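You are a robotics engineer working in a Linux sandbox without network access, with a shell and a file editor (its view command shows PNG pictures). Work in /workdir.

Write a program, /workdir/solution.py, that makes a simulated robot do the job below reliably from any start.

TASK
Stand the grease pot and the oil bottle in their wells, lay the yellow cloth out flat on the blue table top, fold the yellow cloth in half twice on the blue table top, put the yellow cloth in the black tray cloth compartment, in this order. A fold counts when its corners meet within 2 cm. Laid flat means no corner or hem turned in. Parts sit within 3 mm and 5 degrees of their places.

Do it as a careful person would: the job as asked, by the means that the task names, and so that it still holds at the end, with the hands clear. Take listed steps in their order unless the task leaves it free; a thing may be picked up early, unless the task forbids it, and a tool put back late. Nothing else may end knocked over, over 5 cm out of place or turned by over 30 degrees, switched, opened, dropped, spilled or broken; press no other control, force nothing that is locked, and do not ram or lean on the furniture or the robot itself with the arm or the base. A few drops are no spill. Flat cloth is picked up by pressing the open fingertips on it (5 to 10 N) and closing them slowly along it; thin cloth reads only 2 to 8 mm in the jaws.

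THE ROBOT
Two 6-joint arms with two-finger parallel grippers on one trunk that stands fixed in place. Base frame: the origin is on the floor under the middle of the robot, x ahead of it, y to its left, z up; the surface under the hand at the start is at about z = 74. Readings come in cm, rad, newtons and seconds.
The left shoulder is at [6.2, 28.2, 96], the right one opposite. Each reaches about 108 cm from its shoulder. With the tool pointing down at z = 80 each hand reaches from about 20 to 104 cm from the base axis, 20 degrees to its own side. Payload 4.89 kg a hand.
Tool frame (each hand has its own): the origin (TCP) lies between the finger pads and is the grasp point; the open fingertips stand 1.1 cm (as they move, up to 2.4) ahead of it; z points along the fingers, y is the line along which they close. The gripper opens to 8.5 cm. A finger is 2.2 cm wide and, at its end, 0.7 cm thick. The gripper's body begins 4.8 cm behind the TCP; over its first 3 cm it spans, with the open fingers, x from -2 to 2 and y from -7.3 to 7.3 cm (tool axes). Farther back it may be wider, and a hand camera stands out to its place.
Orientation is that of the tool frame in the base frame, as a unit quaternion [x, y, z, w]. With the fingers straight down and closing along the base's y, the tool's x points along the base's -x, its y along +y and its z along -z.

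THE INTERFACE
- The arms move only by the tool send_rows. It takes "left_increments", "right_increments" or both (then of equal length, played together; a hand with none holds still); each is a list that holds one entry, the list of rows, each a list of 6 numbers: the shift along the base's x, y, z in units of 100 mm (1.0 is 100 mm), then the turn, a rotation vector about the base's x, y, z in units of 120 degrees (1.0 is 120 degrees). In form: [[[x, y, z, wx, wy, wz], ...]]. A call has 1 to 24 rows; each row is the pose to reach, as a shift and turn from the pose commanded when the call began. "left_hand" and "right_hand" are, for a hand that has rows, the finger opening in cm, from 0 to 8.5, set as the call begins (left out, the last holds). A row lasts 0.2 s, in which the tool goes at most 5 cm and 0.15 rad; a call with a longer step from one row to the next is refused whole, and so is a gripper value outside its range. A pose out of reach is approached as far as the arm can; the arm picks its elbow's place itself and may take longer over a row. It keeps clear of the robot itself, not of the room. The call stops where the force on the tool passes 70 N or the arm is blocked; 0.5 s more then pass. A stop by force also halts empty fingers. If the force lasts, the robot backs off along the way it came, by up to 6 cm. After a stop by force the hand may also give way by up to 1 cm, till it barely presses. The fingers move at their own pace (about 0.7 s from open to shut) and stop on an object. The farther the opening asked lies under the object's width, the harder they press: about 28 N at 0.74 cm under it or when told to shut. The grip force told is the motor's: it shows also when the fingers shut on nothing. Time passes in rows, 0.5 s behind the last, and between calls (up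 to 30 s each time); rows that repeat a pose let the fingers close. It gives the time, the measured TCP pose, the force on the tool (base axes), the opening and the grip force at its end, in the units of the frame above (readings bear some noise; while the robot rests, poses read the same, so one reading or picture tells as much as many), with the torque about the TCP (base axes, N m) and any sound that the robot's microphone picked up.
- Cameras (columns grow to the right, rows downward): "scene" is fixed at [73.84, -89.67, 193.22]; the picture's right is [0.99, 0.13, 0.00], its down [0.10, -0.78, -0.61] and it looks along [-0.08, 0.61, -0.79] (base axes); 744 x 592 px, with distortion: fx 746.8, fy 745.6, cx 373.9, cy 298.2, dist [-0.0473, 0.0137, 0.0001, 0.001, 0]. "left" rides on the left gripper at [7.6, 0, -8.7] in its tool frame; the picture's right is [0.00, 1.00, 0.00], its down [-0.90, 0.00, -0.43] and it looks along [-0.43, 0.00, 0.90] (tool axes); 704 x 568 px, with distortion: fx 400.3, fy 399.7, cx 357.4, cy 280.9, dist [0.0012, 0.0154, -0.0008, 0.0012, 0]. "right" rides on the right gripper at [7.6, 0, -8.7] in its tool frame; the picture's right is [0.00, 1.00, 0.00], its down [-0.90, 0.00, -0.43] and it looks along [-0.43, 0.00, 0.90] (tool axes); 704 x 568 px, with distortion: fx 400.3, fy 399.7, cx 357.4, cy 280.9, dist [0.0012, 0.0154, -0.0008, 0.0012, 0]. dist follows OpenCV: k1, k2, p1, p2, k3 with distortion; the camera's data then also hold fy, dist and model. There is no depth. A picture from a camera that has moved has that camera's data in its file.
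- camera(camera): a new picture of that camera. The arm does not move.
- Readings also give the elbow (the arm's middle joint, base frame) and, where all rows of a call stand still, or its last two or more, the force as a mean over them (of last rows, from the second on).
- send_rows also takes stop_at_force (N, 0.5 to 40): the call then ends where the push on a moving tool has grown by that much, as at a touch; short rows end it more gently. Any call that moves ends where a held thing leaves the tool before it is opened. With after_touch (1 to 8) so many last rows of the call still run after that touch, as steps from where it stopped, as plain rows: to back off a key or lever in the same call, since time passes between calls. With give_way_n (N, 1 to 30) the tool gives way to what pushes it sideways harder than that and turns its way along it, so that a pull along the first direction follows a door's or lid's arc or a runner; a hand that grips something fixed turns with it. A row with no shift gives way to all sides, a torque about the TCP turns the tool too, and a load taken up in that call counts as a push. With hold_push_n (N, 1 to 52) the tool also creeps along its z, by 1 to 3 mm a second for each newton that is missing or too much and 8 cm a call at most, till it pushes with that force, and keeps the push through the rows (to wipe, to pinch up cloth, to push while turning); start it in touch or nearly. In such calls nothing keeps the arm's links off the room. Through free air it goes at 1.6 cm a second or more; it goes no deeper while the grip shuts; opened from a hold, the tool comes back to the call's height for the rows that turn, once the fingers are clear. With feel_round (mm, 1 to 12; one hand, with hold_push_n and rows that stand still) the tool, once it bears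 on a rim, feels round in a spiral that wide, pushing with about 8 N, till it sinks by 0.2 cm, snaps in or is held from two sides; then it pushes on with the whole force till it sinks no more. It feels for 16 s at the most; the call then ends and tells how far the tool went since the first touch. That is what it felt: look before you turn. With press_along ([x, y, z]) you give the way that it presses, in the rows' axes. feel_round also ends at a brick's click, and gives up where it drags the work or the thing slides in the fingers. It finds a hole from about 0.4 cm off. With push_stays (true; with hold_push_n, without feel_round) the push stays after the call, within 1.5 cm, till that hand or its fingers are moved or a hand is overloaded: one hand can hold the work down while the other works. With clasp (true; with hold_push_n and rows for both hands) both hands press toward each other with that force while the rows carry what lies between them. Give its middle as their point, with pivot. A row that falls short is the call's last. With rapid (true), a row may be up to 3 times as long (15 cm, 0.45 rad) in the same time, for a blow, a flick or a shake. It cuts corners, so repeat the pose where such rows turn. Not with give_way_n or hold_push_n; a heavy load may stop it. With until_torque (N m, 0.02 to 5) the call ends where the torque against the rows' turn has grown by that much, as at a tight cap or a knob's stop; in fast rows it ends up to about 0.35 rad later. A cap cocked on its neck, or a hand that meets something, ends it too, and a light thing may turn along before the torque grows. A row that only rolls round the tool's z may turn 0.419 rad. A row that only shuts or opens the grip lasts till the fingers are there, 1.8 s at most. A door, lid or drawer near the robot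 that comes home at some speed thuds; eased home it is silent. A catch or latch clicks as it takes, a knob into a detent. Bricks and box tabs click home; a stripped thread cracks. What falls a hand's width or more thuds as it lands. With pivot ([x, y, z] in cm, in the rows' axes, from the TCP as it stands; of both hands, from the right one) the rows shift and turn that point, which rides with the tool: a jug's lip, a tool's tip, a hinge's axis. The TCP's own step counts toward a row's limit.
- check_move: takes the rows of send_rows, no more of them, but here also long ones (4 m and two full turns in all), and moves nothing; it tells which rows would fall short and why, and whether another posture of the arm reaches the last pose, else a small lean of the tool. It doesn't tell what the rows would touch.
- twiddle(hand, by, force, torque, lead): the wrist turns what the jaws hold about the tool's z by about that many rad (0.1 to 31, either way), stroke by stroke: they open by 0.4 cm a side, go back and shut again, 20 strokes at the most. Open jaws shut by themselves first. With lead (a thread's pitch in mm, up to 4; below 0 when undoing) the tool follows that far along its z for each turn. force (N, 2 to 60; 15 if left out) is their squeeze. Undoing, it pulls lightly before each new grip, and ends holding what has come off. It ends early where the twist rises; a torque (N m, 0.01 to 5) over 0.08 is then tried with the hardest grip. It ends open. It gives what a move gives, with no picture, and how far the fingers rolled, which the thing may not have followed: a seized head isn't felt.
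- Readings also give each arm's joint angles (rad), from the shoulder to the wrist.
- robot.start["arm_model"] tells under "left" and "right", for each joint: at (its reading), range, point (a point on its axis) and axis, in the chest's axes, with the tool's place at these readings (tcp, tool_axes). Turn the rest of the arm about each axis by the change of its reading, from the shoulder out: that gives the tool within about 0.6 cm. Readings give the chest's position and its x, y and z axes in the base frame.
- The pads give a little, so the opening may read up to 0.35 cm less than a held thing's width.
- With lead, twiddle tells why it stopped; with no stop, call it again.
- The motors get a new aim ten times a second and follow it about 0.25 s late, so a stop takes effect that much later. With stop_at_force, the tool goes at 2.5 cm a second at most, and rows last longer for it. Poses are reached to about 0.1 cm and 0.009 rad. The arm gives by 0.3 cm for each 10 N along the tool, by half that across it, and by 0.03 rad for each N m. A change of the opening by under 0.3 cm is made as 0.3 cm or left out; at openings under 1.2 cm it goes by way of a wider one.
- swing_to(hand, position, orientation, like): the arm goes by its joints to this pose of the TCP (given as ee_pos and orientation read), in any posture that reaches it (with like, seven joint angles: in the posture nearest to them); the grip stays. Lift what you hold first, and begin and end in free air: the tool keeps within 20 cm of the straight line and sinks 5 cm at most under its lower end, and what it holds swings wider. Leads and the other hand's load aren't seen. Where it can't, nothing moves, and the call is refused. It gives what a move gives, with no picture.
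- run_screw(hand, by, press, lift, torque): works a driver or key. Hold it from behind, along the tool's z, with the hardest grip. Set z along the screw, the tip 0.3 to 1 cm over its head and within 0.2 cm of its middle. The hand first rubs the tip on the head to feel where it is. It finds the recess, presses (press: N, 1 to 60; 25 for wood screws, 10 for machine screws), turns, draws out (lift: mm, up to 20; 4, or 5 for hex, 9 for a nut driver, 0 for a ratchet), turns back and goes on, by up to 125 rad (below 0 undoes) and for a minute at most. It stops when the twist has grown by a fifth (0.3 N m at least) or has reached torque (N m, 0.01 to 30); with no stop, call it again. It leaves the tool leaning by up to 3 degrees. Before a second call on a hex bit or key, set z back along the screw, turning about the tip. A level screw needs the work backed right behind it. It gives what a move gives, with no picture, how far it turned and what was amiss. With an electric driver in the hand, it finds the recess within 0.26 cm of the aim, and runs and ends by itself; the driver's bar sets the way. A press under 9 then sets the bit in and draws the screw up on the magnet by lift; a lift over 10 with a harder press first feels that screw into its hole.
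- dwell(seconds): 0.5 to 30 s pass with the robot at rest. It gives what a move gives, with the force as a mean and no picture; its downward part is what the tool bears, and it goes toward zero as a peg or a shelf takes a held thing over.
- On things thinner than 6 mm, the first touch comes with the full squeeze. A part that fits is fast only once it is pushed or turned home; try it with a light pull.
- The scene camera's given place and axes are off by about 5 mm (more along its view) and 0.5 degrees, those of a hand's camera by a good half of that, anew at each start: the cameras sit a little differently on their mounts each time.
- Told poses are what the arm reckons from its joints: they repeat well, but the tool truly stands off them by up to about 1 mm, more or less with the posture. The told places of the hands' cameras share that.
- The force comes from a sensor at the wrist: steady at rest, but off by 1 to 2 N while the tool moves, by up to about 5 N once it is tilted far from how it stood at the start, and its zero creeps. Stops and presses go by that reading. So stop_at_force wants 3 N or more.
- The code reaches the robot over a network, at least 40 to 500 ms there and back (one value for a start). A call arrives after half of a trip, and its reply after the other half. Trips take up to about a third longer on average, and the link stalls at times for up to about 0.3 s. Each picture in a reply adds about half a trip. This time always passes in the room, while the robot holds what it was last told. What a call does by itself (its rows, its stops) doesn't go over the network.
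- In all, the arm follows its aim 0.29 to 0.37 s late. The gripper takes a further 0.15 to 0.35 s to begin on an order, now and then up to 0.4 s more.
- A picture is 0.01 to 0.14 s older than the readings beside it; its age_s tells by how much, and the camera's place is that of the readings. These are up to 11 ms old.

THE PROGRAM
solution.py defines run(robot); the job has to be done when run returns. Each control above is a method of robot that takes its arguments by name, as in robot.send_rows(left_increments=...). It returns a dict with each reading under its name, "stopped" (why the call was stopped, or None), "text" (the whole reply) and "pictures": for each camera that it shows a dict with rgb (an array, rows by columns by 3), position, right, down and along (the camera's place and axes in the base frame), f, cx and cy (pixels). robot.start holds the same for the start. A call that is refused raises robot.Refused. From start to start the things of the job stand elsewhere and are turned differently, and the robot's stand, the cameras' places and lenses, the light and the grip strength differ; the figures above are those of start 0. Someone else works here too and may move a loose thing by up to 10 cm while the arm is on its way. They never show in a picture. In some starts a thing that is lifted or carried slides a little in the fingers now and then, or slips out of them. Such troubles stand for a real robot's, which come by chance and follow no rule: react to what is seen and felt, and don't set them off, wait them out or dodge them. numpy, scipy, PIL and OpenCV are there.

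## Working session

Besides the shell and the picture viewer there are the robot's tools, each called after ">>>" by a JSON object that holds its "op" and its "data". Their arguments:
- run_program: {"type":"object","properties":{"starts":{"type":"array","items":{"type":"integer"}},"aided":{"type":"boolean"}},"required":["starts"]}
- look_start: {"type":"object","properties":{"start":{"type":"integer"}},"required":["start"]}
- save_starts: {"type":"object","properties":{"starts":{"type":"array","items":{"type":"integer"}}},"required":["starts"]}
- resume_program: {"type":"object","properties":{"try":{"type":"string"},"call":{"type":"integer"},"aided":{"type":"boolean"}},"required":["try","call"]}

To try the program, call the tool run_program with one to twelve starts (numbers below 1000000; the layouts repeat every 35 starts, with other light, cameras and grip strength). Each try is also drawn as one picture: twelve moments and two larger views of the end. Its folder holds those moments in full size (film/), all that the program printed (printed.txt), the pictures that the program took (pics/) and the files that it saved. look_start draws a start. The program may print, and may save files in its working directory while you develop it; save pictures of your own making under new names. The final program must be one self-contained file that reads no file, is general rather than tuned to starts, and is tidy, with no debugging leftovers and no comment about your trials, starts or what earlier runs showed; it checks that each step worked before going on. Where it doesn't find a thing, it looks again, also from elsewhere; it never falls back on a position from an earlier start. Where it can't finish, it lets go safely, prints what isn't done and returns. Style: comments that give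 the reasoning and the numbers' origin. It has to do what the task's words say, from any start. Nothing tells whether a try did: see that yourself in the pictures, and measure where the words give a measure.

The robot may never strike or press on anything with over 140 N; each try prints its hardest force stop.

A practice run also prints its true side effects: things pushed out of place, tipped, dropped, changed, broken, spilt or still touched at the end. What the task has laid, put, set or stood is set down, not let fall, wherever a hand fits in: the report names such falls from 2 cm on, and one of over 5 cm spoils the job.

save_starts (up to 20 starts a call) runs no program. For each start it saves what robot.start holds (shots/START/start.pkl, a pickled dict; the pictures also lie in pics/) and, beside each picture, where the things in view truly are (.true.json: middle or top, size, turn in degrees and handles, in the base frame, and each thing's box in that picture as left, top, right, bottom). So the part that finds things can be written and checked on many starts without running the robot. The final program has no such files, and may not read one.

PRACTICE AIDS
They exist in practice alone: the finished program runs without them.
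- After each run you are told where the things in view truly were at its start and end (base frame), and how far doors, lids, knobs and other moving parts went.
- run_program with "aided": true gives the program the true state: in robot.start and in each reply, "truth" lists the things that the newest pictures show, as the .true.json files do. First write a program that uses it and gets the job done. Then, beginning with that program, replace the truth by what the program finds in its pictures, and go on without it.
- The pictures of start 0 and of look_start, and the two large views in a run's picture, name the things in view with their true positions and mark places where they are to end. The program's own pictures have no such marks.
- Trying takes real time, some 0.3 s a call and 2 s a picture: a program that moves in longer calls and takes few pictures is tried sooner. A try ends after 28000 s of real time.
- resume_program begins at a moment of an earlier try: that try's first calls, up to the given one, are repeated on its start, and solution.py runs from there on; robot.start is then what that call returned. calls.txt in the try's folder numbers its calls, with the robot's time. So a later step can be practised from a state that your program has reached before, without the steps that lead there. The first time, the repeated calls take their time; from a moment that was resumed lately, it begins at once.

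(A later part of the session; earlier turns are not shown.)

```bash
cd /workdir; cat dev/a_core.py dev/z_main.py dev/dbg.py dev/t_all.py dev/r13.py
```

```text
import itertools
from typing import NamedTuple

import cv2
import numpy as np
from scipy.optimize import least_squares
from scipy.spatial.transform import Rotation

HANDS = ("left", "right")
SIDE = {"left": 1.0, "right": -1.0}
UP = np.array([0.0, 0.0, 1.0])


class Trouble(Exception):
    """A step cannot be finished; the message says why."""


# ---------------------------------------------------------------------------
# Geometry. Lengths are in cm and angles in rad, in the base frame.
# A hand's pose is [x, y, z, yaw, lean x, lean y]: the place of the shut
# fingertips, the turn about the vertical, and the way in which the fingers
# lean off the vertical, times the angle. At yaw 0 the jaws close along y and
# the hand's camera is on the robot's side of the fingers.
# ---------------------------------------------------------------------------

TIP = 2.45  # shut fingertips ahead of the TCP (robot data; a touch reads the same)
FINGERS_DOWN = np.diag([-1.0, 1.0, -1.0])


def unit(v):
    return np.asarray(v, float) / max(np.linalg.norm(v), 1e-9)


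def dist(a, b):
    return float(np.linalg.norm(np.subtract(a, b)))


def heading(v):
    return float(np.arctan2(v[1], v[0]))


def towards(angle):
    return np.array([np.cos(angle), np.sin(angle)])


def left_of(v):
    return np.array([-v[1], v[0]])


def wrap(angle, period=2 * np.pi):
    return (angle + period / 2) % period - period / 2


def pose(xy, z, yaw=0.0, lean=(0.0, 0.0)):
    return np.array([xy[0], xy[1], z, yaw, lean[0], lean[1]], float)


def raised(p, by):
    return p + [0, 0, by, 0, 0, 0]


def axes_of(p):
    """The tool's axes at pose p, as columns."""
    lean = cv2.Rodrigues(np.array([p[5], -p[4], 0.0]))[0]
    return lean @ cv2.Rodrigues(UP * p[3])[0] @ FINGERS_DOWN


def tcp_of(p):
    return p[:3] - TIP * axes_of(p)[:, 2]


def between(a, b, count):
    """count poses from a (left out) to b."""
    return [a + (b - a) * k / count for k in range(1, count + 1)]


# ---------------------------------------------------------------------------
# The arms' shape, to choose poses that are in reach and clear of each other,
# the table and the wall. The lengths are those of robot.start["arm_model"].
# ---------------------------------------------------------------------------

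ARM_FOOT = np.array([6.0, 42.0, 96.0])  # left arm's first axis, at shoulder height
SHOULDER_IN, WRIST_IN = 13.8, 13.3      # offsets out of the arm's plane
UPPER_ARM, FOREARM, WRIST_LINK, WRIST_TO_TCP = 42.5, 39.2, 10.0, 24.2
LONGEST = 80.0     # of 81.7 stretched out; beyond it the elbow has to race
ROLL_LIMIT = 2.9   # the last joint ends at 3.05


class Arm:
    """One arm's posture (elbow up, as it starts) with its hand at pose p."""

    def __init__(self, hand, p):
        side, tool = SIDE[hand], axes_of(p)
        foot = ARM_FOOT * [1, side, 1]
        tcp = p[:3] - TIP * tool[:, 2]
        wrist = tcp - WRIST_TO_TCP * tool[:, 2]
        span = max(dist(wrist[:2], foot[:2]), WRIST_IN + 1)
        self.bearing = heading(wrist - foot) + side * np.arcsin(WRIST_IN / span)
        ahead = np.append(towards(self.bearing), 0)
        across = np.append(left_of(ahead), 0)
        link = unit(np.cross(tool[:, 2], across))
        inner = wrist - WRIST_LINK * link
        outer = inner + side * WRIST_IN * across
        self.stretch = dist(outer, foot)
        cosine = (UPPER_ARM**2 + self.stretch**2 - FOREARM**2) / (2 * UPPER_ARM * self.stretch)
        rise = np.arctan2(outer[2] - foot[2], (outer - foot) @ ahead) + np.arccos(np.clip(cosine, -1, 1))
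        elbow = foot + UPPER_ARM * (np.cos(rise) * ahead + np.sin(rise) * UP)
        inwards = -side * SHOULDER_IN * across
        self.fits = 22 < self.stretch <= LONGEST and abs(p[3] - self.bearing) < ROLL_LIMIT

        def on_tool(x, y, z):
            return tcp + tool @ [x, y, z]

        # Rods (from, to, radius); the joints' housings overhang by about 2 cm.
        self.rods = [
            (foot + inwards, elbow + inwards, 6.5),
            (elbow, outer, 5.0),
            (outer + 2 * side * across, inner, 5.0),
            (inner - 2 * link, wrist, 5.0),
            (wrist - 2 * tool[:, 2], on_tool(0, 0, -10), 4.5),
            (on_tool(0, 0, -11), on_tool(7.6, 0, -9.7), 2.8),  # camera
            (on_tool(0, -5, -6), on_tool(0, 5, -6), 2.3),      # knuckles
        ]

    def balls(self):
        """The rods as rows of (x, y, z, radius)."""
        rows = []
        for a, b, radius in self.rods:
            along = np.linspace(0, 1, int(dist(a, b) / 4) + 2)[:, None]
            rows.append(np.column_stack([a + along * (b - a), np.full(len(along), radius)]))
        return np.vstack(rows)


def fingers_at(p, gap):
    """The two fingers as rows of (x, y, z, radius); they thicken towards the knuckles."""
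    tool = axes_of(p)
    return np.array([[*(p[:3] + tool @ [0, side * (gap / 2 + out), -back]), radius]
                     for side in (-1, 1) for out, back, radius in ((0.1, 1.2, 1.1), (0.3, 3, 1.2), (1.2, 5, 1.7))])


def clearance(left, right):
    """The least gap between the two arms at these poses."""
    a, b = Arm("left", left).balls(), Arm("right", right).balls()
    gaps = np.linalg.norm(a[:, None, :3] - b[None, :, :3], axis=2) - a[:, None, 3] - b[None, :, 3]
    return float(gaps.min())


def within_reach(hand, p, along=None, most=1.0):
    """p, leaning outwards by as little as brings it into reach.

    A lean pulls the wrist back towards the shoulder. With along (a unit
    vector), the fingers lean only along that line.
    """
    outwards = unit(p[:2] - ARM_FOOT[:2] * [1, SIDE[hand]])
    way = outwards if along is None else along * np.sign(along @ outwards)
    for angle in np.arange(0, most + 0.01, 0.04):
        leaning = p + np.r_[0, 0, 0, 0, angle * way]
        if Arm(hand, leaning).stretch <= LONGEST - 0.5:
            break
    return leaning


# ---------------------------------------------------------------------------
# Moving and feeling
# ---------------------------------------------------------------------------

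ROW_TURN = 0.13  # rad in a row, of the 0.15 allowed
OPEN = 8.5


class Body:
    """The robot's controls, in terms of poses."""

    def __init__(self, robot):
        self.robot = robot
        self.readings = robot.start

    def at(self, hand):
        tool = Rotation.from_quat(self.readings[hand + "_orientation"]).as_matrix()
        fingers = tool[:, 2]
        lean = unit(fingers[:2]) * np.arccos(np.clip(-fingers[2], -1, 1))
        upright = cv2.Rodrigues(np.array([-lean[1], lean[0], 0.0]))[0] @ tool
        tip = np.array(self.readings[hand + "_ee_pos"]) + TIP * fingers
        p = pose(tip, tip[2], heading(-upright[:, 0]), lean)
        bearing = Arm(hand, p).bearing
        p[3] = bearing + wrap(p[3] - bearing)  # the side on which the last joint stands
        return p

    def gap(self, hand):
        return self.readings[hand + "_finger_gap"]

    def squeeze(self, hand):
        return self.readings[hand + "_grasp_force"]

    def force(self, hand):
        return np.array(self.readings[hand + "_contact_force"])

    def send(self, rows, jaws=None, **options):
        for hand, hand_rows in rows.items():
            options[hand + "_increments"] = [hand_rows]
            if jaws and hand in jaws:
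                options[hand + "_hand"] = float(np.clip(jaws[hand], 0, OPEN))
        self.readings = self.robot.send_rows(**options)

    def stay(self, hands, rows=1, jaws=None, **options):
        self.send({hand: [[0.0] * 6] * rows for hand in hands}, jaws, **options)

    def set_jaws(self, jaws):
        self.stay(list(jaws), 1, jaws)

    def follow(self, paths, speed=4.5, jaws=None, **options):
        """Takes each hand through its poses (equally many for both), at speed cm a row.

        Tells whether the hands arrived without a stop.
        """
        paths = {hand: np.array([self.at(hand), *poses]) for hand, poses in paths.items()}
        costs = []
        for path in paths.values():
            steps = np.diff(path, axis=0)
            turns = np.linalg.norm(steps[:, 3:], axis=1)
            shifts = np.linalg.norm(steps[:, :3], axis=1) + TIP * np.linalg.norm(steps[:, 4:], axis=1)
            costs.append(np.maximum(shifts / speed, turns / ROW_TURN))
        marks = np.r_[0, np.cumsum(np.max(costs, axis=0) + 1e-6)]
        count = int(np.ceil(marks[-1]))
        samples = np.linspace(0, marks[-1], count + 1)[1:]
        for part in np.array_split(samples, int(np.ceil(count / 24))):
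            rows, goals = {}, {}
            for hand, path in paths.items():
                now = self.at(hand)
                poses = np.column_stack([np.interp(part, marks, column) for column in path.T])
                rows[hand] = [self.row(now, p) for p in poses]
                goals[hand] = poses[-1]
            self.send(rows, jaws, **options)
            short = any(dist(self.at(hand)[:3], goal[:3]) > 1.0 or abs(self.at(hand)[3] - goal[3]) > 0.1
                        for hand, goal in goals.items())
            if self.readings["stopped"] or short:
                return False
        return True

    def carry(self, paths, speed):
        """As follow, but goes on after a stop: a call also ends where a hand loses its hold."""
        if not self.follow(paths, speed):
            misses = sum(np.linalg.norm(np.array(path)[:, :3] - self.at(hand)[:3], axis=1) for hand, path in paths.items())
            rest = min(np.argmin(misses) + 1, len(misses) - 1)
            self.follow({hand: path[rest:] for hand, path in paths.items()}, speed)

    def move(self, goals, speed=4.5, jaws=None, **options):
        return self.follow({hand: [p] for hand, p in goals.items()}, speed, jaws, **options)

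    @staticmethod
    def row(start, goal):
        """A row of send_rows: its units are 10 cm and 120 degrees."""
        turn = Rotation.from_matrix(axes_of(goal) @ axes_of(start).T).as_rotvec()
        return [*map(float, (tcp_of(goal) - tcp_of(start)) / 10), *map(float, turn / np.radians(120))]

    def picture(self, camera):
        return self.robot.camera(camera=camera)["pictures"][camera]


# ---------------------------------------------------------------------------
# The job
# ---------------------------------------------------------------------------

CLOTH_STEPS = ("lay the cloth out flat", "fold the cloth twice", "put the cloth in its compartment")
ATTEMPTS = 5


def hands_off(bench):
    """Sets down whatever is held, lets go, and takes the hands away."""
    body = bench.body
    loaded = [hand for hand in holding(body) if body.squeeze(hand) > 5]
    if loaded:
        body.move({hand: raised(body.at(hand), TABLE_Z + 1 - body.at(hand)[2]) for hand in loaded}, speed=0.5, stop_at_force=4)
    body.set_jaws({hand: body.gap(hand) + 1.5 for hand in HANDS})
    bench.travel(PARK)


def see_to_cloth(bench, undone):
    """Lays the cloth out, folds it and puts it away. What has gone wrong on the way is mended by starting over."""
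    for attempt in range(ATTEMPTS):
        undone[:] = CLOTH_STEPS
        try:
            cloth = lay_flat(bench, anew=attempt > 0)
            log('FLAT DONE'); order_of(cloth)  # DEV
            undone.pop(0)
            for layers, way in ((1, -AHEAD), (2, -left_of(AHEAD))):
                cloth = fold_in_half(bench, cloth, way, layers)
            undone.pop(0)
            put_away(bench, cloth)
            undone.pop(0)
            return
        except Trouble as trouble:
            print(f"Attempt {attempt + 1} at the cloth has failed: {trouble}.")
            hands_off(bench)


def run(robot):
    bench, parts_undone, cloth_undone = Bench(Body(robot)), list(PARTS), list(CLOTH_STEPS)
    DEV['bench'] = bench  # DEV
    try:
        bench.calibrate()
        for part in PARTS:
            stand_in_well(bench, part)
            parts_undone.remove(part)
        log('PARTS DONE')  # DEV
        see_to_cloth(bench, cloth_undone)
        hand = bench.nearer(bench.tray.origin)
        parts_undone = [part for part in PARTS if not any(in_well(bench, hand, part, yaw) for yaw in (0, -1.3, 1.3))]
        for part in list(parts_undone):
            stand_in_well(bench, part)
            parts_undone.remove(part)
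    except (Trouble, robot.Refused) as trouble:
        print(f"Stopped: {trouble}.")
    try:
        hands_off(bench)
    except (Trouble, robot.Refused) as trouble:
        print(f"The hands could not be parked: {trouble}.")
    undone = [f"stand the {part.name} in its well" for part in parts_undone] + cloth_undone
    print("Not done: " + "; ".join(undone) + "." if undone else "The job is done.")
# ---- development only -------------------------------------------------------
import os, pickle, time
_T0 = time.time(); _N = [0]; TRUTH = {}; DEV = {}
def START(): return int(os.getcwd().split('start')[-1].split('_')[0])
def _remember(reply):
    for t in reply.get('truth') or []: TRUTH[t['name']] = t
def cloth_truth():
    c = TRUTH.get('yellow cloth')
    return None if c is None else (c['own_corners'], c['lies_open'], c['top_z'])
def corner_gaps():
    c = np.array(TRUTH['yellow cloth']['own_corners'])
    return {f'{i}{j}': round(dist(c[i], c[j]), 1) for i in range(4) for j in range(i + 1, 4)}
_LOG = open('log.txt', 'w')
def log(*a): print(*a, file=_LOG, flush=True)
_print = print
def print(*a, **k):
    if 'file' not in k: _print(*a, file=_LOG, flush=True)
    _print(*a, **k)
_send, _picture = Body.send, Body.picture
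def send(self, rows, jaws=None, **options):
    _send(self, rows, jaws, **options)
    L = self.readings; _N[0] += 1
    s = ' | '.join(f"{h[0]} {np.round(self.at(h), 2).tolist()} F{L[h+'_contact_force']} g{L[h+'_finger_gap']}/{L[h+'_grasp_force']}" for h in rows)
    log(f"   #{_N[0]} [{time.time()-_T0:5.0f}] t={L['time_s']} n={len(next(iter(rows.values())))} {jaws or ''} {options or ''} {s}", (L['stopped'] or '')[:110])
    extra = [l for l in L['text'].split('\n') if not l.startswith(('time_s', 'left_', 'right_', 'chest', 'left joints', 'right joints', 'truth')) and l.strip() and l != L['stopped']]
    extra = [l for l in extra if not l.startswith('stops so far')]
    if extra: log('      TEXT:', ' / '.join(extra)[:500])
def picture(self, camera, tag=''):
    r = self.robot.camera(camera=camera); _N[0] += 1
    TRUTH.pop('yellow cloth', None); _remember(r)
    P = r['pictures'][camera]
    rec = dict(pic={k: v for k, v in P.items() if k != 'rgb'}, png=cv2.imencode('.png', np.asarray(P['rgb'], np.uint8))[1], truth=r.get('truth'), reply={k: v for k, v in self.readings.items() if k not in ('pictures', 'truth', 'text')})
    if 'bench' in DEV and camera in HANDS: rec['mount'] = DEV['bench'].mounts[camera]; rec['bench'] = dict(low=DEV['bench'].low, high=DEV['bench'].high, tray=DEV['bench'].tray and vars(DEV['bench'].tray))
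    if not tag:
        import inspect
        tag = '-'.join(f.function for f in inspect.stack()[1:5] if f.function not in ('shoot', 'look', 'view', 'run', '<module>', '<dictcomp>', '<listcomp>'))
    pickle.dump(rec, open(f'p{_N[0]:03d}_{camera}_{tag}.pkl', 'wb'))
    log(f'   #{_N[0]} PIC {camera} {tag}', cloth_truth() or '')
    return P
Body.send, Body.picture = send, picture
def nearest_own(xy):
    c = cloth_truth()
    if c is None: return None
    d = [dist(p[:2], xy) for p in c[0]]; k = int(np.argmin(d))
    return f'{k}:{d[k]:.1f}'
def restore(robot, run):
    "the bench as it was in an earlier try"
    import glob
    body = Body(robot); body.readings = robot.dwell(seconds=0.5); bench = Bench(body); DEV['bench'] = bench
    for h in HANDS:
        d = pickle.load(open(sorted(glob.glob(f'/workdir/runs/{run}/p*_{h}_*.pkl'))[-1], 'rb')); bench.mounts[h] = d['mount']
    bench.low, bench.high = d['bench']['low'], d['bench']['high']; bench.tray = Tray(d['bench']['tray']['origin'], d['bench']['tray']['turn'])
    for p in PARTS: bench.posts[p.name] = (bench.tray.point(p.well), p.width / 2, TRAY_FLOOR + p.height)
    return bench
def stage(f, *a):
    try: return f(*a)
    except Exception:
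        import traceback; log(traceback.format_exc()); print('EXC', traceback.format_exc()[-90:])
def own_offsets(quad):
    "true corners against the fitted quadrangle: distance and height"
    if not cloth_truth(): return ''
    c = np.array(cloth_truth()[0]); out = []
    for q in quad:
        k = int(np.argmin(np.linalg.norm(c[:, :2] - q, axis=1))); out.append(f'{k}:{dist(c[k, :2], q):.1f}/{c[k, 2] - 74.1:.1f}')
    return ' '.join(out)
def stack(tag):
    if not cloth_truth(): return
    c = np.array(cloth_truth()[0]); m = c.mean(0); xy = max(dist(p[:2], q[:2]) for p in c for q in c)
    log('STACK', tag, '3d', max(corner_gaps().values()), 'xy', round(xy, 1), [(k, (c[k] - [m[0], m[1], 74.1]).round(1).tolist()) for k in DEV.get('order', range(4))])
def report(tag, cloth):
    log('RIDGE', tag, len(ridges_of(cloth, 1.2)), len(ridges_of(cloth, 2)))
    if not cloth_truth() or 'order' not in DEV: return
    c = np.array(cloth_truth()[0]); fr, fl, nl, nr = DEV['order']
    if tag.endswith('2'): log('FOLD1', tag, 'T-B', (c[fl] - c[nl]).round(1), (c[fr] - c[nr]).round(1), 'z', (c[[nl, nr], 2] - 74.1).round(1))
    else: stack(tag)
def order_of(cloth):
    if not cloth_truth(): return
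    c = np.array(cloth_truth()[0]); DEV['order'] = [int(np.argmin(np.linalg.norm(c[:, :2] - q, axis=1))) for q in Quadrangle(cloth).facing(np.array([1.0, 0]))]; return DEV['order']
_run = run
def run(robot): stage(_run, robot)
ATTEMPTS = 2
def main(robot):
    bench = restore(robot, '053_start807'); DEV['order'] = [0, 1, 2, 3]; bench.posts = {}
    cloth = smooth_fold(bench, np.array([52, -18.]), -left_of(AHEAD), 4); is_folded(cloth, 4)
    out = take_by_nose(bench, cloth); draw_into_tray(bench, out)
    cloth = find_cloth(bench, bench.tray.origin, 38, TRAY_FLOOR + 4 * LAYER); stack('end')
    right, left = Quadrangle(cloth).facing(-bench.tray.axes[1])[:2]
    smooth(bench, right + 1.05 * unit(left - right), -bench.tray.axes[1])
    cloth = find_cloth(bench, bench.tray.origin, 38, TRAY_FLOOR + 4 * LAYER); stack('end'); is_folded(cloth, 4)
def run(robot): stage(main, robot)
```

```bash
cd /workdir; cat dev/b_vision.py dev/c_bench.py; cat tools/seq.py tools/off.py
```

```text
# ---------------------------------------------------------------------------
# Seeing. All measuring is done with the hands' cameras, in top views: pictures
# redrawn as they fall on a level plane of known height.
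# ---------------------------------------------------------------------------

TABLE_Z = 74.0
CAMERA_AT = np.array([7.6, 0.0, -8.7])  # tool frame
SIGHT = unit([-0.21, 0.0, 0.98])        # middle of the picture's part above the fingers


def viewpoint(hand, xy, height, yaw=0.0, slant=(0.0, 0.0)):
    """A pose from which the hand's camera, so high over the table, looks at xy; slant is a lean of the hand."""
    target = np.append(xy, TABLE_Z)
    outwards = unit(target[:2] - ARM_FOOT[:2] * [1, SIDE[hand]])
    for angle in np.arange(0, 0.9, 0.05):
        p = pose((0, 0), 0, yaw, slant + angle * outwards)
        tool = axes_of(p)
        ray = tool @ SIGHT
        p[:3] = target + ray * height / ray[2] - tool @ CAMERA_AT + TIP * tool[:, 2]
        if Arm(hand, p).stretch <= LONGEST - 1:
            break
    return p


class Shot:
    """A hand camera's picture with its geometry."""

    def __init__(self, picture, hand_pose, gap, mount):
        self.rgb = np.asarray(picture["rgb"], np.uint8)
        self.told_axes = np.array([picture["right"], picture["down"], picture["along"]], float)
        self.told_place = np.array(picture["position"], float)
        self.lens = np.array([[picture["f"], 0, picture["cx"]], [0, picture["fy"], picture["cy"]], [0, 0, 1]])
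        self.distortion = np.array(picture["dist"], float)
        self.remount(mount)
        self.free = self.past_fingers(hand_pose, gap)

    def remount(self, mount):
        """Allows for the camera's true seat: a shift and a turn in its own axes."""
        self.place = self.told_place + mount[:3] @ self.told_axes
        self.axes = cv2.Rodrigues(mount[3:])[0] @ self.told_axes

    def pixels(self, points):
        x, y, depth = np.moveaxis((np.asarray(points) - self.place) @ self.axes.T, -1, 0)
        x, y = (np.clip(v / np.maximum(depth, 1e-3), -3, 3) for v in (x, y))
        k1, k2, p1, p2, k3 = self.distortion
        r2 = x * x + y * y
        swell = 1 + r2 * (k1 + r2 * (k2 + r2 * k3))
        bent = np.stack([x * swell + 2 * p1 * x * y + p2 * (r2 + 2 * x * x),
                         y * swell + 2 * p2 * x * y + p1 * (r2 + 2 * y * y)], axis=-1)
        return bent * self.lens.diagonal()[:2] + self.lens[:2, 2]

    def on_level(self, pixels, z):
        """Where the pixels' rays meet the height z."""
        flat = cv2.undistortPoints(np.asarray(pixels, float).reshape(-1, 1, 2), self.lens, self.distortion)[:, 0]
        rays = np.column_stack([flat, np.ones(len(flat))]) @ self.axes
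        return (self.place + rays * ((z - self.place[2]) / rays[:, 2:]))[:, :2]

    def past_fingers(self, hand_pose, gap):
        """The pixels that the hand itself does not cover, from slightly generous boxes round its parts."""
        inner = gap / 2 - 0.3
        parts = [[(x, y, z) for x in (-3.9, 3.9) for y in (-4.5, 4.5) for z in (-6.0, -8)]]
        for side in (-1, 1):
            parts.append([(x, side * y, z) for x in (-1.4, 1.4) for y in (inner, inner + 1.8) for z in (2.6 - gap / 7, -3)])
            parts.append([(x, side * y, z) for x in (-2.0, 2.0) for y, z in
                          ((inner, -2.4), (inner + 2.2, -2.0), (7.2, -6), (2.0, -6))])
        free = np.ones(self.rgb.shape[:2], np.uint8)
        for corners in parts:
            outline = self.pixels(tcp_of(hand_pose) + np.array(corners) @ axes_of(hand_pose).T)
            cv2.fillConvexPoly(free, cv2.convexHull(outline.astype(np.int32)), 0)
        return free


class TopView:
    """A square of a shot as it falls on the height z; rows run along x, columns along y."""

    def __init__(self, shot, middle, size, z, scale):
        self.shot, self.scale = shot, scale
        self.origin = np.asarray(middle, float) - size / 2
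        steps = np.arange(int(size * scale)) / scale
        x, y = np.meshgrid(self.origin[0] + steps, self.origin[1] + steps, indexing="ij")
        where = shot.pixels(np.dstack([x, y, np.full(x.shape, z)])).astype(np.float32)
        smooth = cv2.GaussianBlur(shot.rgb.astype(np.float32) / 255, (0, 0), 0.7)
        self.rgb = cv2.remap(smooth, where, None, cv2.INTER_LINEAR, borderMode=cv2.BORDER_REPLICATE)
        self.seen = cv2.remap(shot.free, where, None, cv2.INTER_NEAREST) > 0
        self.hue, self.colour, self.light = cv2.split(cv2.cvtColor(self.rgb, cv2.COLOR_RGB2HSV))
        self.places = np.dstack([x, y])

    def hued(self, low, high, colour, light=0.12):
        """The places whose hue lies from low to high degrees, at this saturation or more."""
        return self.seen & ((self.hue - low) % 360 < high - low) & (self.colour > colour) & (self.light > light)

    def yellow(self):
        """The cloth's colour, which pales where the picture is over-exposed."""
        return self.hued(33, 68, 0.33, 0.15) | self.hued(42, 80, 0.13, 0.85)

    def within(self, low, high):
        return np.all((self.places > low) & (self.places < high), axis=2)

    def inside(self, patch, margin):
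        """The places that lie inside the patch by this margin."""
        mask = np.zeros(self.seen.shape, np.uint8)
        cv2.fillPoly(mask, [np.round((patch.outline - self.origin) * self.scale)[:, ::-1].astype(np.int32)], 1)
        return cv2.erode(mask, disc(margin * self.scale)) > 0

    def patches(self, mask, least, join=0.0):
        """The patches of mask of at least this area, largest first; gaps narrower than join are bridged."""
        mask = mask.astype(np.uint8)
        if join:
            mask = cv2.morphologyEx(mask, cv2.MORPH_CLOSE, disc(join / 2 * self.scale))
        hidden = cv2.dilate((~self.seen).astype(np.uint8), disc(2), borderValue=1)
        found = [Patch(self, self.origin + c[:, 0, ::-1] / self.scale, not hidden[c[:, 0, 1], c[:, 0, 0]].any())
                 for c in cv2.findContours(mask, cv2.RETR_EXTERNAL, cv2.CHAIN_APPROX_NONE)[0]
                 if cv2.contourArea(c) >= least * self.scale**2]
        return sorted(found, key=lambda patch: -patch.area)


def disc(radius):
    return cv2.getStructuringElement(cv2.MORPH_ELLIPSE, (2 * int(radius) + 1,) * 2)


class Patch:
    """An outline on the level of a top view; whole tells that none of it is out of sight."""

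    def __init__(self, view, outline, whole):
        self.view, self.outline, self.whole = view, outline, whole
        self.points = self.outline.astype(np.float32)
        moments = cv2.moments(self.points)
        self.area = moments["m00"]
        self.middle = np.array([moments["m10"], moments["m01"]]) / max(self.area, 1e-9)
        self.box = cv2.boxPoints(cv2.minAreaRect(self.points)).astype(float)
        self.width, self.length = sorted(dist(self.box[1], corner) for corner in self.box[[0, 2]])

    def depth_of(self, xy):
        """How far inside the outline xy lies."""
        return cv2.pointPolygonTest(self.points, (float(xy[0]), float(xy[1])), True)


# ---------------------------------------------------------------------------
# The bench: the blue top, the tray on it, and how the cameras truly sit.
# The tray's measures were taken from top views; x runs from its wells to its
# cloth compartment, and the origin is the middle of its CLOTH label.
# ---------------------------------------------------------------------------

TOP_SIZE = np.array([69.0, 72.4])
TRAY_FLOOR, TRAY_RIM = TABLE_Z + 0.4, TABLE_Z + 3.0
TRAY_LOW, TRAY_HIGH = np.array([-17.7, -10.75]), np.array([11.3, 10.75])
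COMPARTMENT = np.array([21.6, 20.6])
TRAY_AIM = (-7.2, 3.8)  # where a camera looks to see the labels


class Label(NamedTuple):
    place: tuple
    length: float
    width: float


CLOTH_LABEL = Label((0.0, 0.0), 7.05, 2.05)
GREASE_LABEL = Label((-14.35, 7.62), 4.45, 1.5)
OIL_LABEL = Label((-14.33, -8.26), 2.95, 1.6)


class Tray:
    def __init__(self, origin, turn):
        self.origin, self.turn = origin, turn
        self.axes = np.array([towards(turn), left_of(towards(turn))])

    @classmethod
    def from_labels(cls, places, middles):
        """The second label, next to the wells, gives the place; both give the turn."""
        turn = wrap(heading(middles[1] - middles[0]) - heading(places[1] - places[0]))
        return cls(middles[1] - cls(np.zeros(2), turn).point(places[1]), turn)

    def point(self, xy):
        return self.origin + np.asarray(xy) @ self.axes

    def local(self, xy):
        return (np.asarray(xy) - self.origin) @ self.axes.T

    def outside(self, xy):
        """How far outside the tray the points xy lie."""
        return np.max(np.maximum(TRAY_LOW - self.local(xy), self.local(xy) - TRAY_HIGH), axis=-1)

    def inside(self, xy):
        """How far inside the cloth compartment they lie."""
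        return np.min(COMPARTMENT / 2 - np.abs(self.local(xy)), axis=-1)


def labels_in(shot, near, size=44):
    """Two labels that the shot shows in full: their places on the tray and their middles. None without two."""
    view = TopView(shot, near, size, TRAY_FLOOR, 16)
    ground = cv2.morphologyEx(cv2.blur(view.light, (5, 5)), cv2.MORPH_OPEN, np.ones((53, 53), np.uint8))
    slips = [slip for contrast in (1.6, 2.2)  # glare on the tray passes the first
             for slip in view.patches(view.seen & (view.colour < 0.3) & (view.light > contrast * ground), 3, join=0.3)]

    def like(label):
        """Till the camera's seat is known, lengths may be off by 4 in 100."""
        return [slip for slip in slips if slip.whole and abs(slip.width - label.width) < 0.25
                and abs(slip.length - label.length) < 0.15 + 0.04 * label.length]

    for labels in ((CLOTH_LABEL, GREASE_LABEL), (OIL_LABEL, GREASE_LABEL), (CLOTH_LABEL, OIL_LABEL)):
        places = np.array([label.place for label in labels])
        for pair in itertools.product(*map(like, labels)):
            middles = np.array([slip.box.mean(0) for slip in pair])
            along = Tray.from_labels(places, middles).axes[0]
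            crosswise = all(np.ptp(slip.box @ along) < slip.width + 0.5 for slip in pair)
            if crosswise and abs(dist(*middles) / dist(*places) - 1) < 0.06:
                return places, middles
    return None


def fit_mounts(sightings):
    """Each camera's true seat, the tray, and the worst misfit, from labels seen from several sides.

    A seat is off by about 0.25 cm and 0.005 rad (robot data); an arm by 0.05 cm.
    """
    pixels = [shot.pixels(np.column_stack([middles, [TRAY_FLOOR] * 2])) for _, shot, (_, middles) in sightings]
    usual = np.tile([0.25, 0.25, 0.45, 0.005, 0.005, 0.005], 2)

    def unpack(guess):
        return dict(zip(HANDS, (guess[:12] * usual).reshape(2, 6))), Tray(guess[12:14], guess[14])

    def misfit(guess):
        (mounts, tray), errors = unpack(guess), [guess[:12]]
        for (hand, shot, (places, _)), seen in zip(sightings, pixels):
            shot.remount(mounts[hand])
            errors.append((shot.on_level(seen, TRAY_FLOOR) - tray.point(places)).ravel() / 0.05)
        return np.concatenate(errors)

    first = Tray.from_labels(*sightings[0][2])
    best = least_squares(misfit, np.r_[np.zeros(12), first.origin, first.turn], loss="soft_l1").x
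    return *unpack(best), np.abs(misfit(best)[12:]).max() * 0.05


def blue_top_in(shots):
    """The blue top's least and greatest x and y, and the middle of the tray on it; None if not all is seen."""
    views = [TopView(shot, (70, -10), 130, TABLE_Z, 4) for shot in shots]
    blue_votes = 0
    for view in views:
        # Against the top's own colourfulness, since a camera's cast can tint greys blue.
        bluish, chroma = view.hued(185, 230, 0.1), view.colour * view.light
        blue_votes = blue_votes + (bluish & (chroma > (0.35 * np.percentile(chroma[bluish], 80) if bluish.any() else 1)))
    voters = np.sum([view.seen for view in views], axis=0)
    blue = blue_votes > voters / 2.5
    tops = view.patches(cv2.morphologyEx(blue.astype(np.uint8), cv2.MORPH_OPEN, np.ones((11, 11), np.uint8)), 1500)
    if not tops:
        return None
    low, high = tops[0].outline.min(0), tops[0].outline.max(0)
    if np.abs(high - low - TOP_SIZE).max() > 3:
        return None
    cloth = np.any([view.yellow() & (view.light > 0.4) for view in views], axis=0)
    rest = (voters > 0) & view.within(low, high) & ~blue & ~cloth
    trays = view.patches(cv2.morphologyEx(rest.astype(np.uint8), cv2.MORPH_OPEN, disc(10)), 300)
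    return (low, high, trays[0].middle) if trays else None


# Out of the other arm's way and of its camera's sight.
PARK = {hand: pose((35, 52 * SIDE[hand]), TABLE_Z + 38, 0.3 * SIDE[hand]) for hand in HANDS}
TRAVEL_Z = TABLE_Z + 12  # over the tallest thing on the top, the bottle in its well


def other(hand):
    return HANDS[hand == "left"]


class Bench:
    """What the robot knows of the room, and the moves through free air that depend on it."""

    def __init__(self, body):
        self.body = body
        self.mounts = {hand: np.zeros(6) for hand in HANDS}
        self.low = self.high = self.tray = None
        self.posts = {}  # upright things by name: (xy, radius, top)

    def room(self, hand, p, gap=None, but=None):
        """The least gap between an arm at pose p and the room; with gap, its fingers count too."""
        balls = Arm(hand, p).balls()
        least = min(np.min(self.high[0] - balls[:, 0] - balls[:, 3]), np.min(balls[:, 2] - balls[:, 3] - TABLE_Z))
        if gap is not None:
            balls = np.vstack([balls, fingers_at(p, gap)])
        blocks = [(np.linalg.norm(balls[:, :2] - xy, axis=1) - radius, top)
                  for name, (xy, radius, top) in self.posts.items() if name != but]
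        walls = np.maximum(self.tray.outside(balls[:, :2]), self.tray.inside(balls[:, :2]))
        for aside, top in blocks + [(walls, TRAY_RIM)]:
            least = min(least, np.min(np.hypot(np.maximum(aside, 0), np.maximum(balls[:, 2] - top, 0)) - balls[:, 3]))
        return float(least)

    def ways_to(self, goals):
        """Each hand's poses up, across and down to its goal, and the least gap between the arms on the way."""
        ways = {}
        for hand in HANDS:
            now = self.body.at(hand)
            ends = [raised(p, max(TRAVEL_Z - p[2], 0)) for p in (now, goals.get(hand, now))]
            across = [within_reach(hand, p) for p in between(*ends, 8)[:-1]]
            ways[hand] = [ends[0], *across, ends[1], goals[hand]] if hand in goals else [now] * 10
        return {hand: ways[hand] for hand in goals}, min(map(clearance, ways["left"], ways["right"]))

    def travel(self, goals, jaws=None):
        """Takes empty hands to their goals. Where the arms would meet, they first go aside."""
        if self.ways_to(goals)[1] < 1.5:
            for hand in sorted(HANDS, key=lambda hand: hand in goals):
                if hand not in goals or self.ways_to(goals)[1] < 1.5:
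                    self.body.follow(self.ways_to({hand: PARK[hand]})[0])
        if not self.body.follow(self.ways_to(goals)[0], jaws=jaws) and not self.body.move(goals, 2, jaws):
            raise Trouble("an arm is held up on its way")

    def shoot(self, hand):
        return Shot(self.body.picture(hand), self.body.at(hand), self.body.gap(hand), self.mounts[hand])

    def look(self, hand, xy, height, yaw=0.0, slant=(0.0, 0.0)):
        self.travel({hand: viewpoint(hand, xy, height, yaw, slant), other(hand): PARK[other(hand)]}, {hand: OPEN})
        return self.shoot(hand)

    def nearer(self, xy):
        return min(HANDS, key=lambda hand: dist(xy, ARM_FOOT[:2] * [1, SIDE[hand]]))

    def survey(self):
        """Finds the blue top from high up, with more views till all of it is seen; gives the tray's rough middle."""
        shots = []
        for x, spread in ((39, 26), (60, 24), (34, 38), (72, 36)):
            self.travel({hand: viewpoint(hand, (x, spread * SIDE[hand] - 6), 62) for hand in HANDS}, dict.fromkeys(HANDS, OPEN))
            shots += [self.shoot(hand) for hand in HANDS]
            found = blue_top_in(shots)
            if found:
                self.low, self.high, tray_middle = found
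                return tray_middle
        raise Trouble("the blue top with the tray is not to be seen")

    def calibrate(self):
        """Fits the cameras' seats to the tray's labels, seen from several sides and heights."""
        for _ in range(3):
            near, sightings = self.survey(), []
            for hand in HANDS:
                bearing = Arm(hand, pose(near, TRAVEL_Z)).bearing
                for turn, height in ((-1.9, 34), (-0.8, 46), (0.0, 30), (0.9, 42), (1.9, 32)):
                    shot = self.look(hand, near, height, bearing + turn)
                    labels = labels_in(shot, near)
                    if labels is not None:
                        near = Tray.from_labels(*labels).point(TRAY_AIM)
                        sightings.append((hand, shot, labels))
            if all(sum(seen[0] == hand for seen in sightings) >= 3 for hand in HANDS):
                mounts, tray, worst = fit_mounts(sightings)
                log('CALIB', len(sightings), tray.origin.round(2), round(tray.turn, 3), round(worst, 2), self.low.round(1), self.high.round(1))  # DEV
                if worst < 0.25:  # else the tray was moved meanwhile
                    self.mounts, self.tray = mounts, tray
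                    return
        raise Trouble("the tray's labels are not to be made out")

    def find_tray(self, hand, yaw=0.0):
        """Measures the tray anew, since it stands loose; gives the shot."""
        near = self.tray.point(TRAY_AIM)
        for height, turn in ((30, 0), (42, 0), (48, 1.0), (48, -1.0)):
            shot = self.look(hand, near, height, turn or yaw)
            labels = labels_in(shot, near)
            if labels is not None:
                self.tray = Tray.from_labels(*labels)
                return shot
            if height == 42:
                near = self.survey()
        raise Trouble("the tray's labels are not to be made out")
"seq.py COLS WIDTH PATTERN run_start... : top views of the pictures that match, with the true corners"
exec(open('/workdir/tools/off.py').read())
cols,w,pat=int(sys.argv[1]),int(sys.argv[2]),sys.argv[3]; ims=[];lab=[]
for a in sys.argv[4:]:
    a,_,sl=a.partition(':'); fs=sorted(glob.glob(f'/workdir/runs/{a}/p*{pat}*.pkl'))
    if sl: fs=eval(f'fs[{sl}]')
    for f in fs if isinstance(fs,list) else [fs]:
        s=shot(f); t=s.truth.get('yellow cloth')
        if not t: continue
        c=np.array(t['own_corners']); size=float(os.environ.get('SIZE',46))
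        v=TopView(s,t['centre'][:2],size,74.15,w/size); im=img(v)
        for k,q in enumerate(c):
            cv2.circle(im,px(v,q),3,(0,0,255),1); cv2.putText(im,f'{k}'+(' %.1f'%(q[2]-74.1) if q[2]>74.25 else ''),px(v,q+[-0.5,0.5,0]),0,0.4,(0,0,200),1)
        ims.append(im); lab.append(a.split('start')[-1]+' '+os.path.basename(f)[:4]+' %.2f'%t['lies_open'])
show(ims,cols,w=w,labels=lab)
"offline: the program's parts, and saved pictures as Shots"
import sys,glob,pickle,os
sys.path.insert(0,'/workdir/tools')
from pk import load
from mont import montage
for _f in ('a_core','b_vision','c_bench','d_parts','e_cloth','f_fold'):
    if os.path.exists(f'/workdir/dev/{_f}.py'): exec(compile(open(f'/workdir/dev/{_f}.py').read(),_f,'exec'))
np.set_printoptions(precision=2,suppress=True,linewidth=200)
class _R: pass
def shot(f,mount=None):
    d=load(f); r=_R(); r.start=d['reply']; b=Body(r); h='left' if '_left_' in os.path.basename(f) else 'right'
    s=Shot(d['pic'],b.at(h),b.gap(h),np.array(d.get('mount',np.zeros(6))) if mount is None else mount); s.hand=h; s.file=f; s.pose=b.at(h)
    s.truth={t['name']:t for t in d.get('truth') or []}
    return s
def shots(g): return [shot(f) for f in sorted(glob.glob(g))]
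def runs(n): return sorted(glob.glob(f'/workdir/runs/{n}_*'),key=lambda d:int(d.split('start')[-1].split('_')[0]))
def img(v): return (np.clip(v.rgb[:,:,::-1],0,1)*255*np.where(v.seen,1,0.4)[...,None]).astype(np.uint8).copy()
def px(v,xy): return tuple(int(round(t)) for t in ((np.asarray(xy)[:2]-v.origin)*v.scale)[::-1])
def show(ims,cols,w=None,labels=None): cv2.imwrite('/workdir/tmp/m.jpg',montage(ims,cols,labels=labels or ['']*len(ims),**({'w':w} if w else {})))
TRUTH={}; DEV={}
def log(*a):
    if os.environ.get('V'): print('   ',*a)
def own_offsets(*a): return ''
def nearest_own(x): return None
def cloth_truth(): return None
def bench_of(f):
    d=load(f); b=Bench(None); b.low,b.high=d['bench']['low'],d['bench']['high']; t=d['bench']['tray']; b.tray=t and Tray(t['origin'],t['turn']); return b
```

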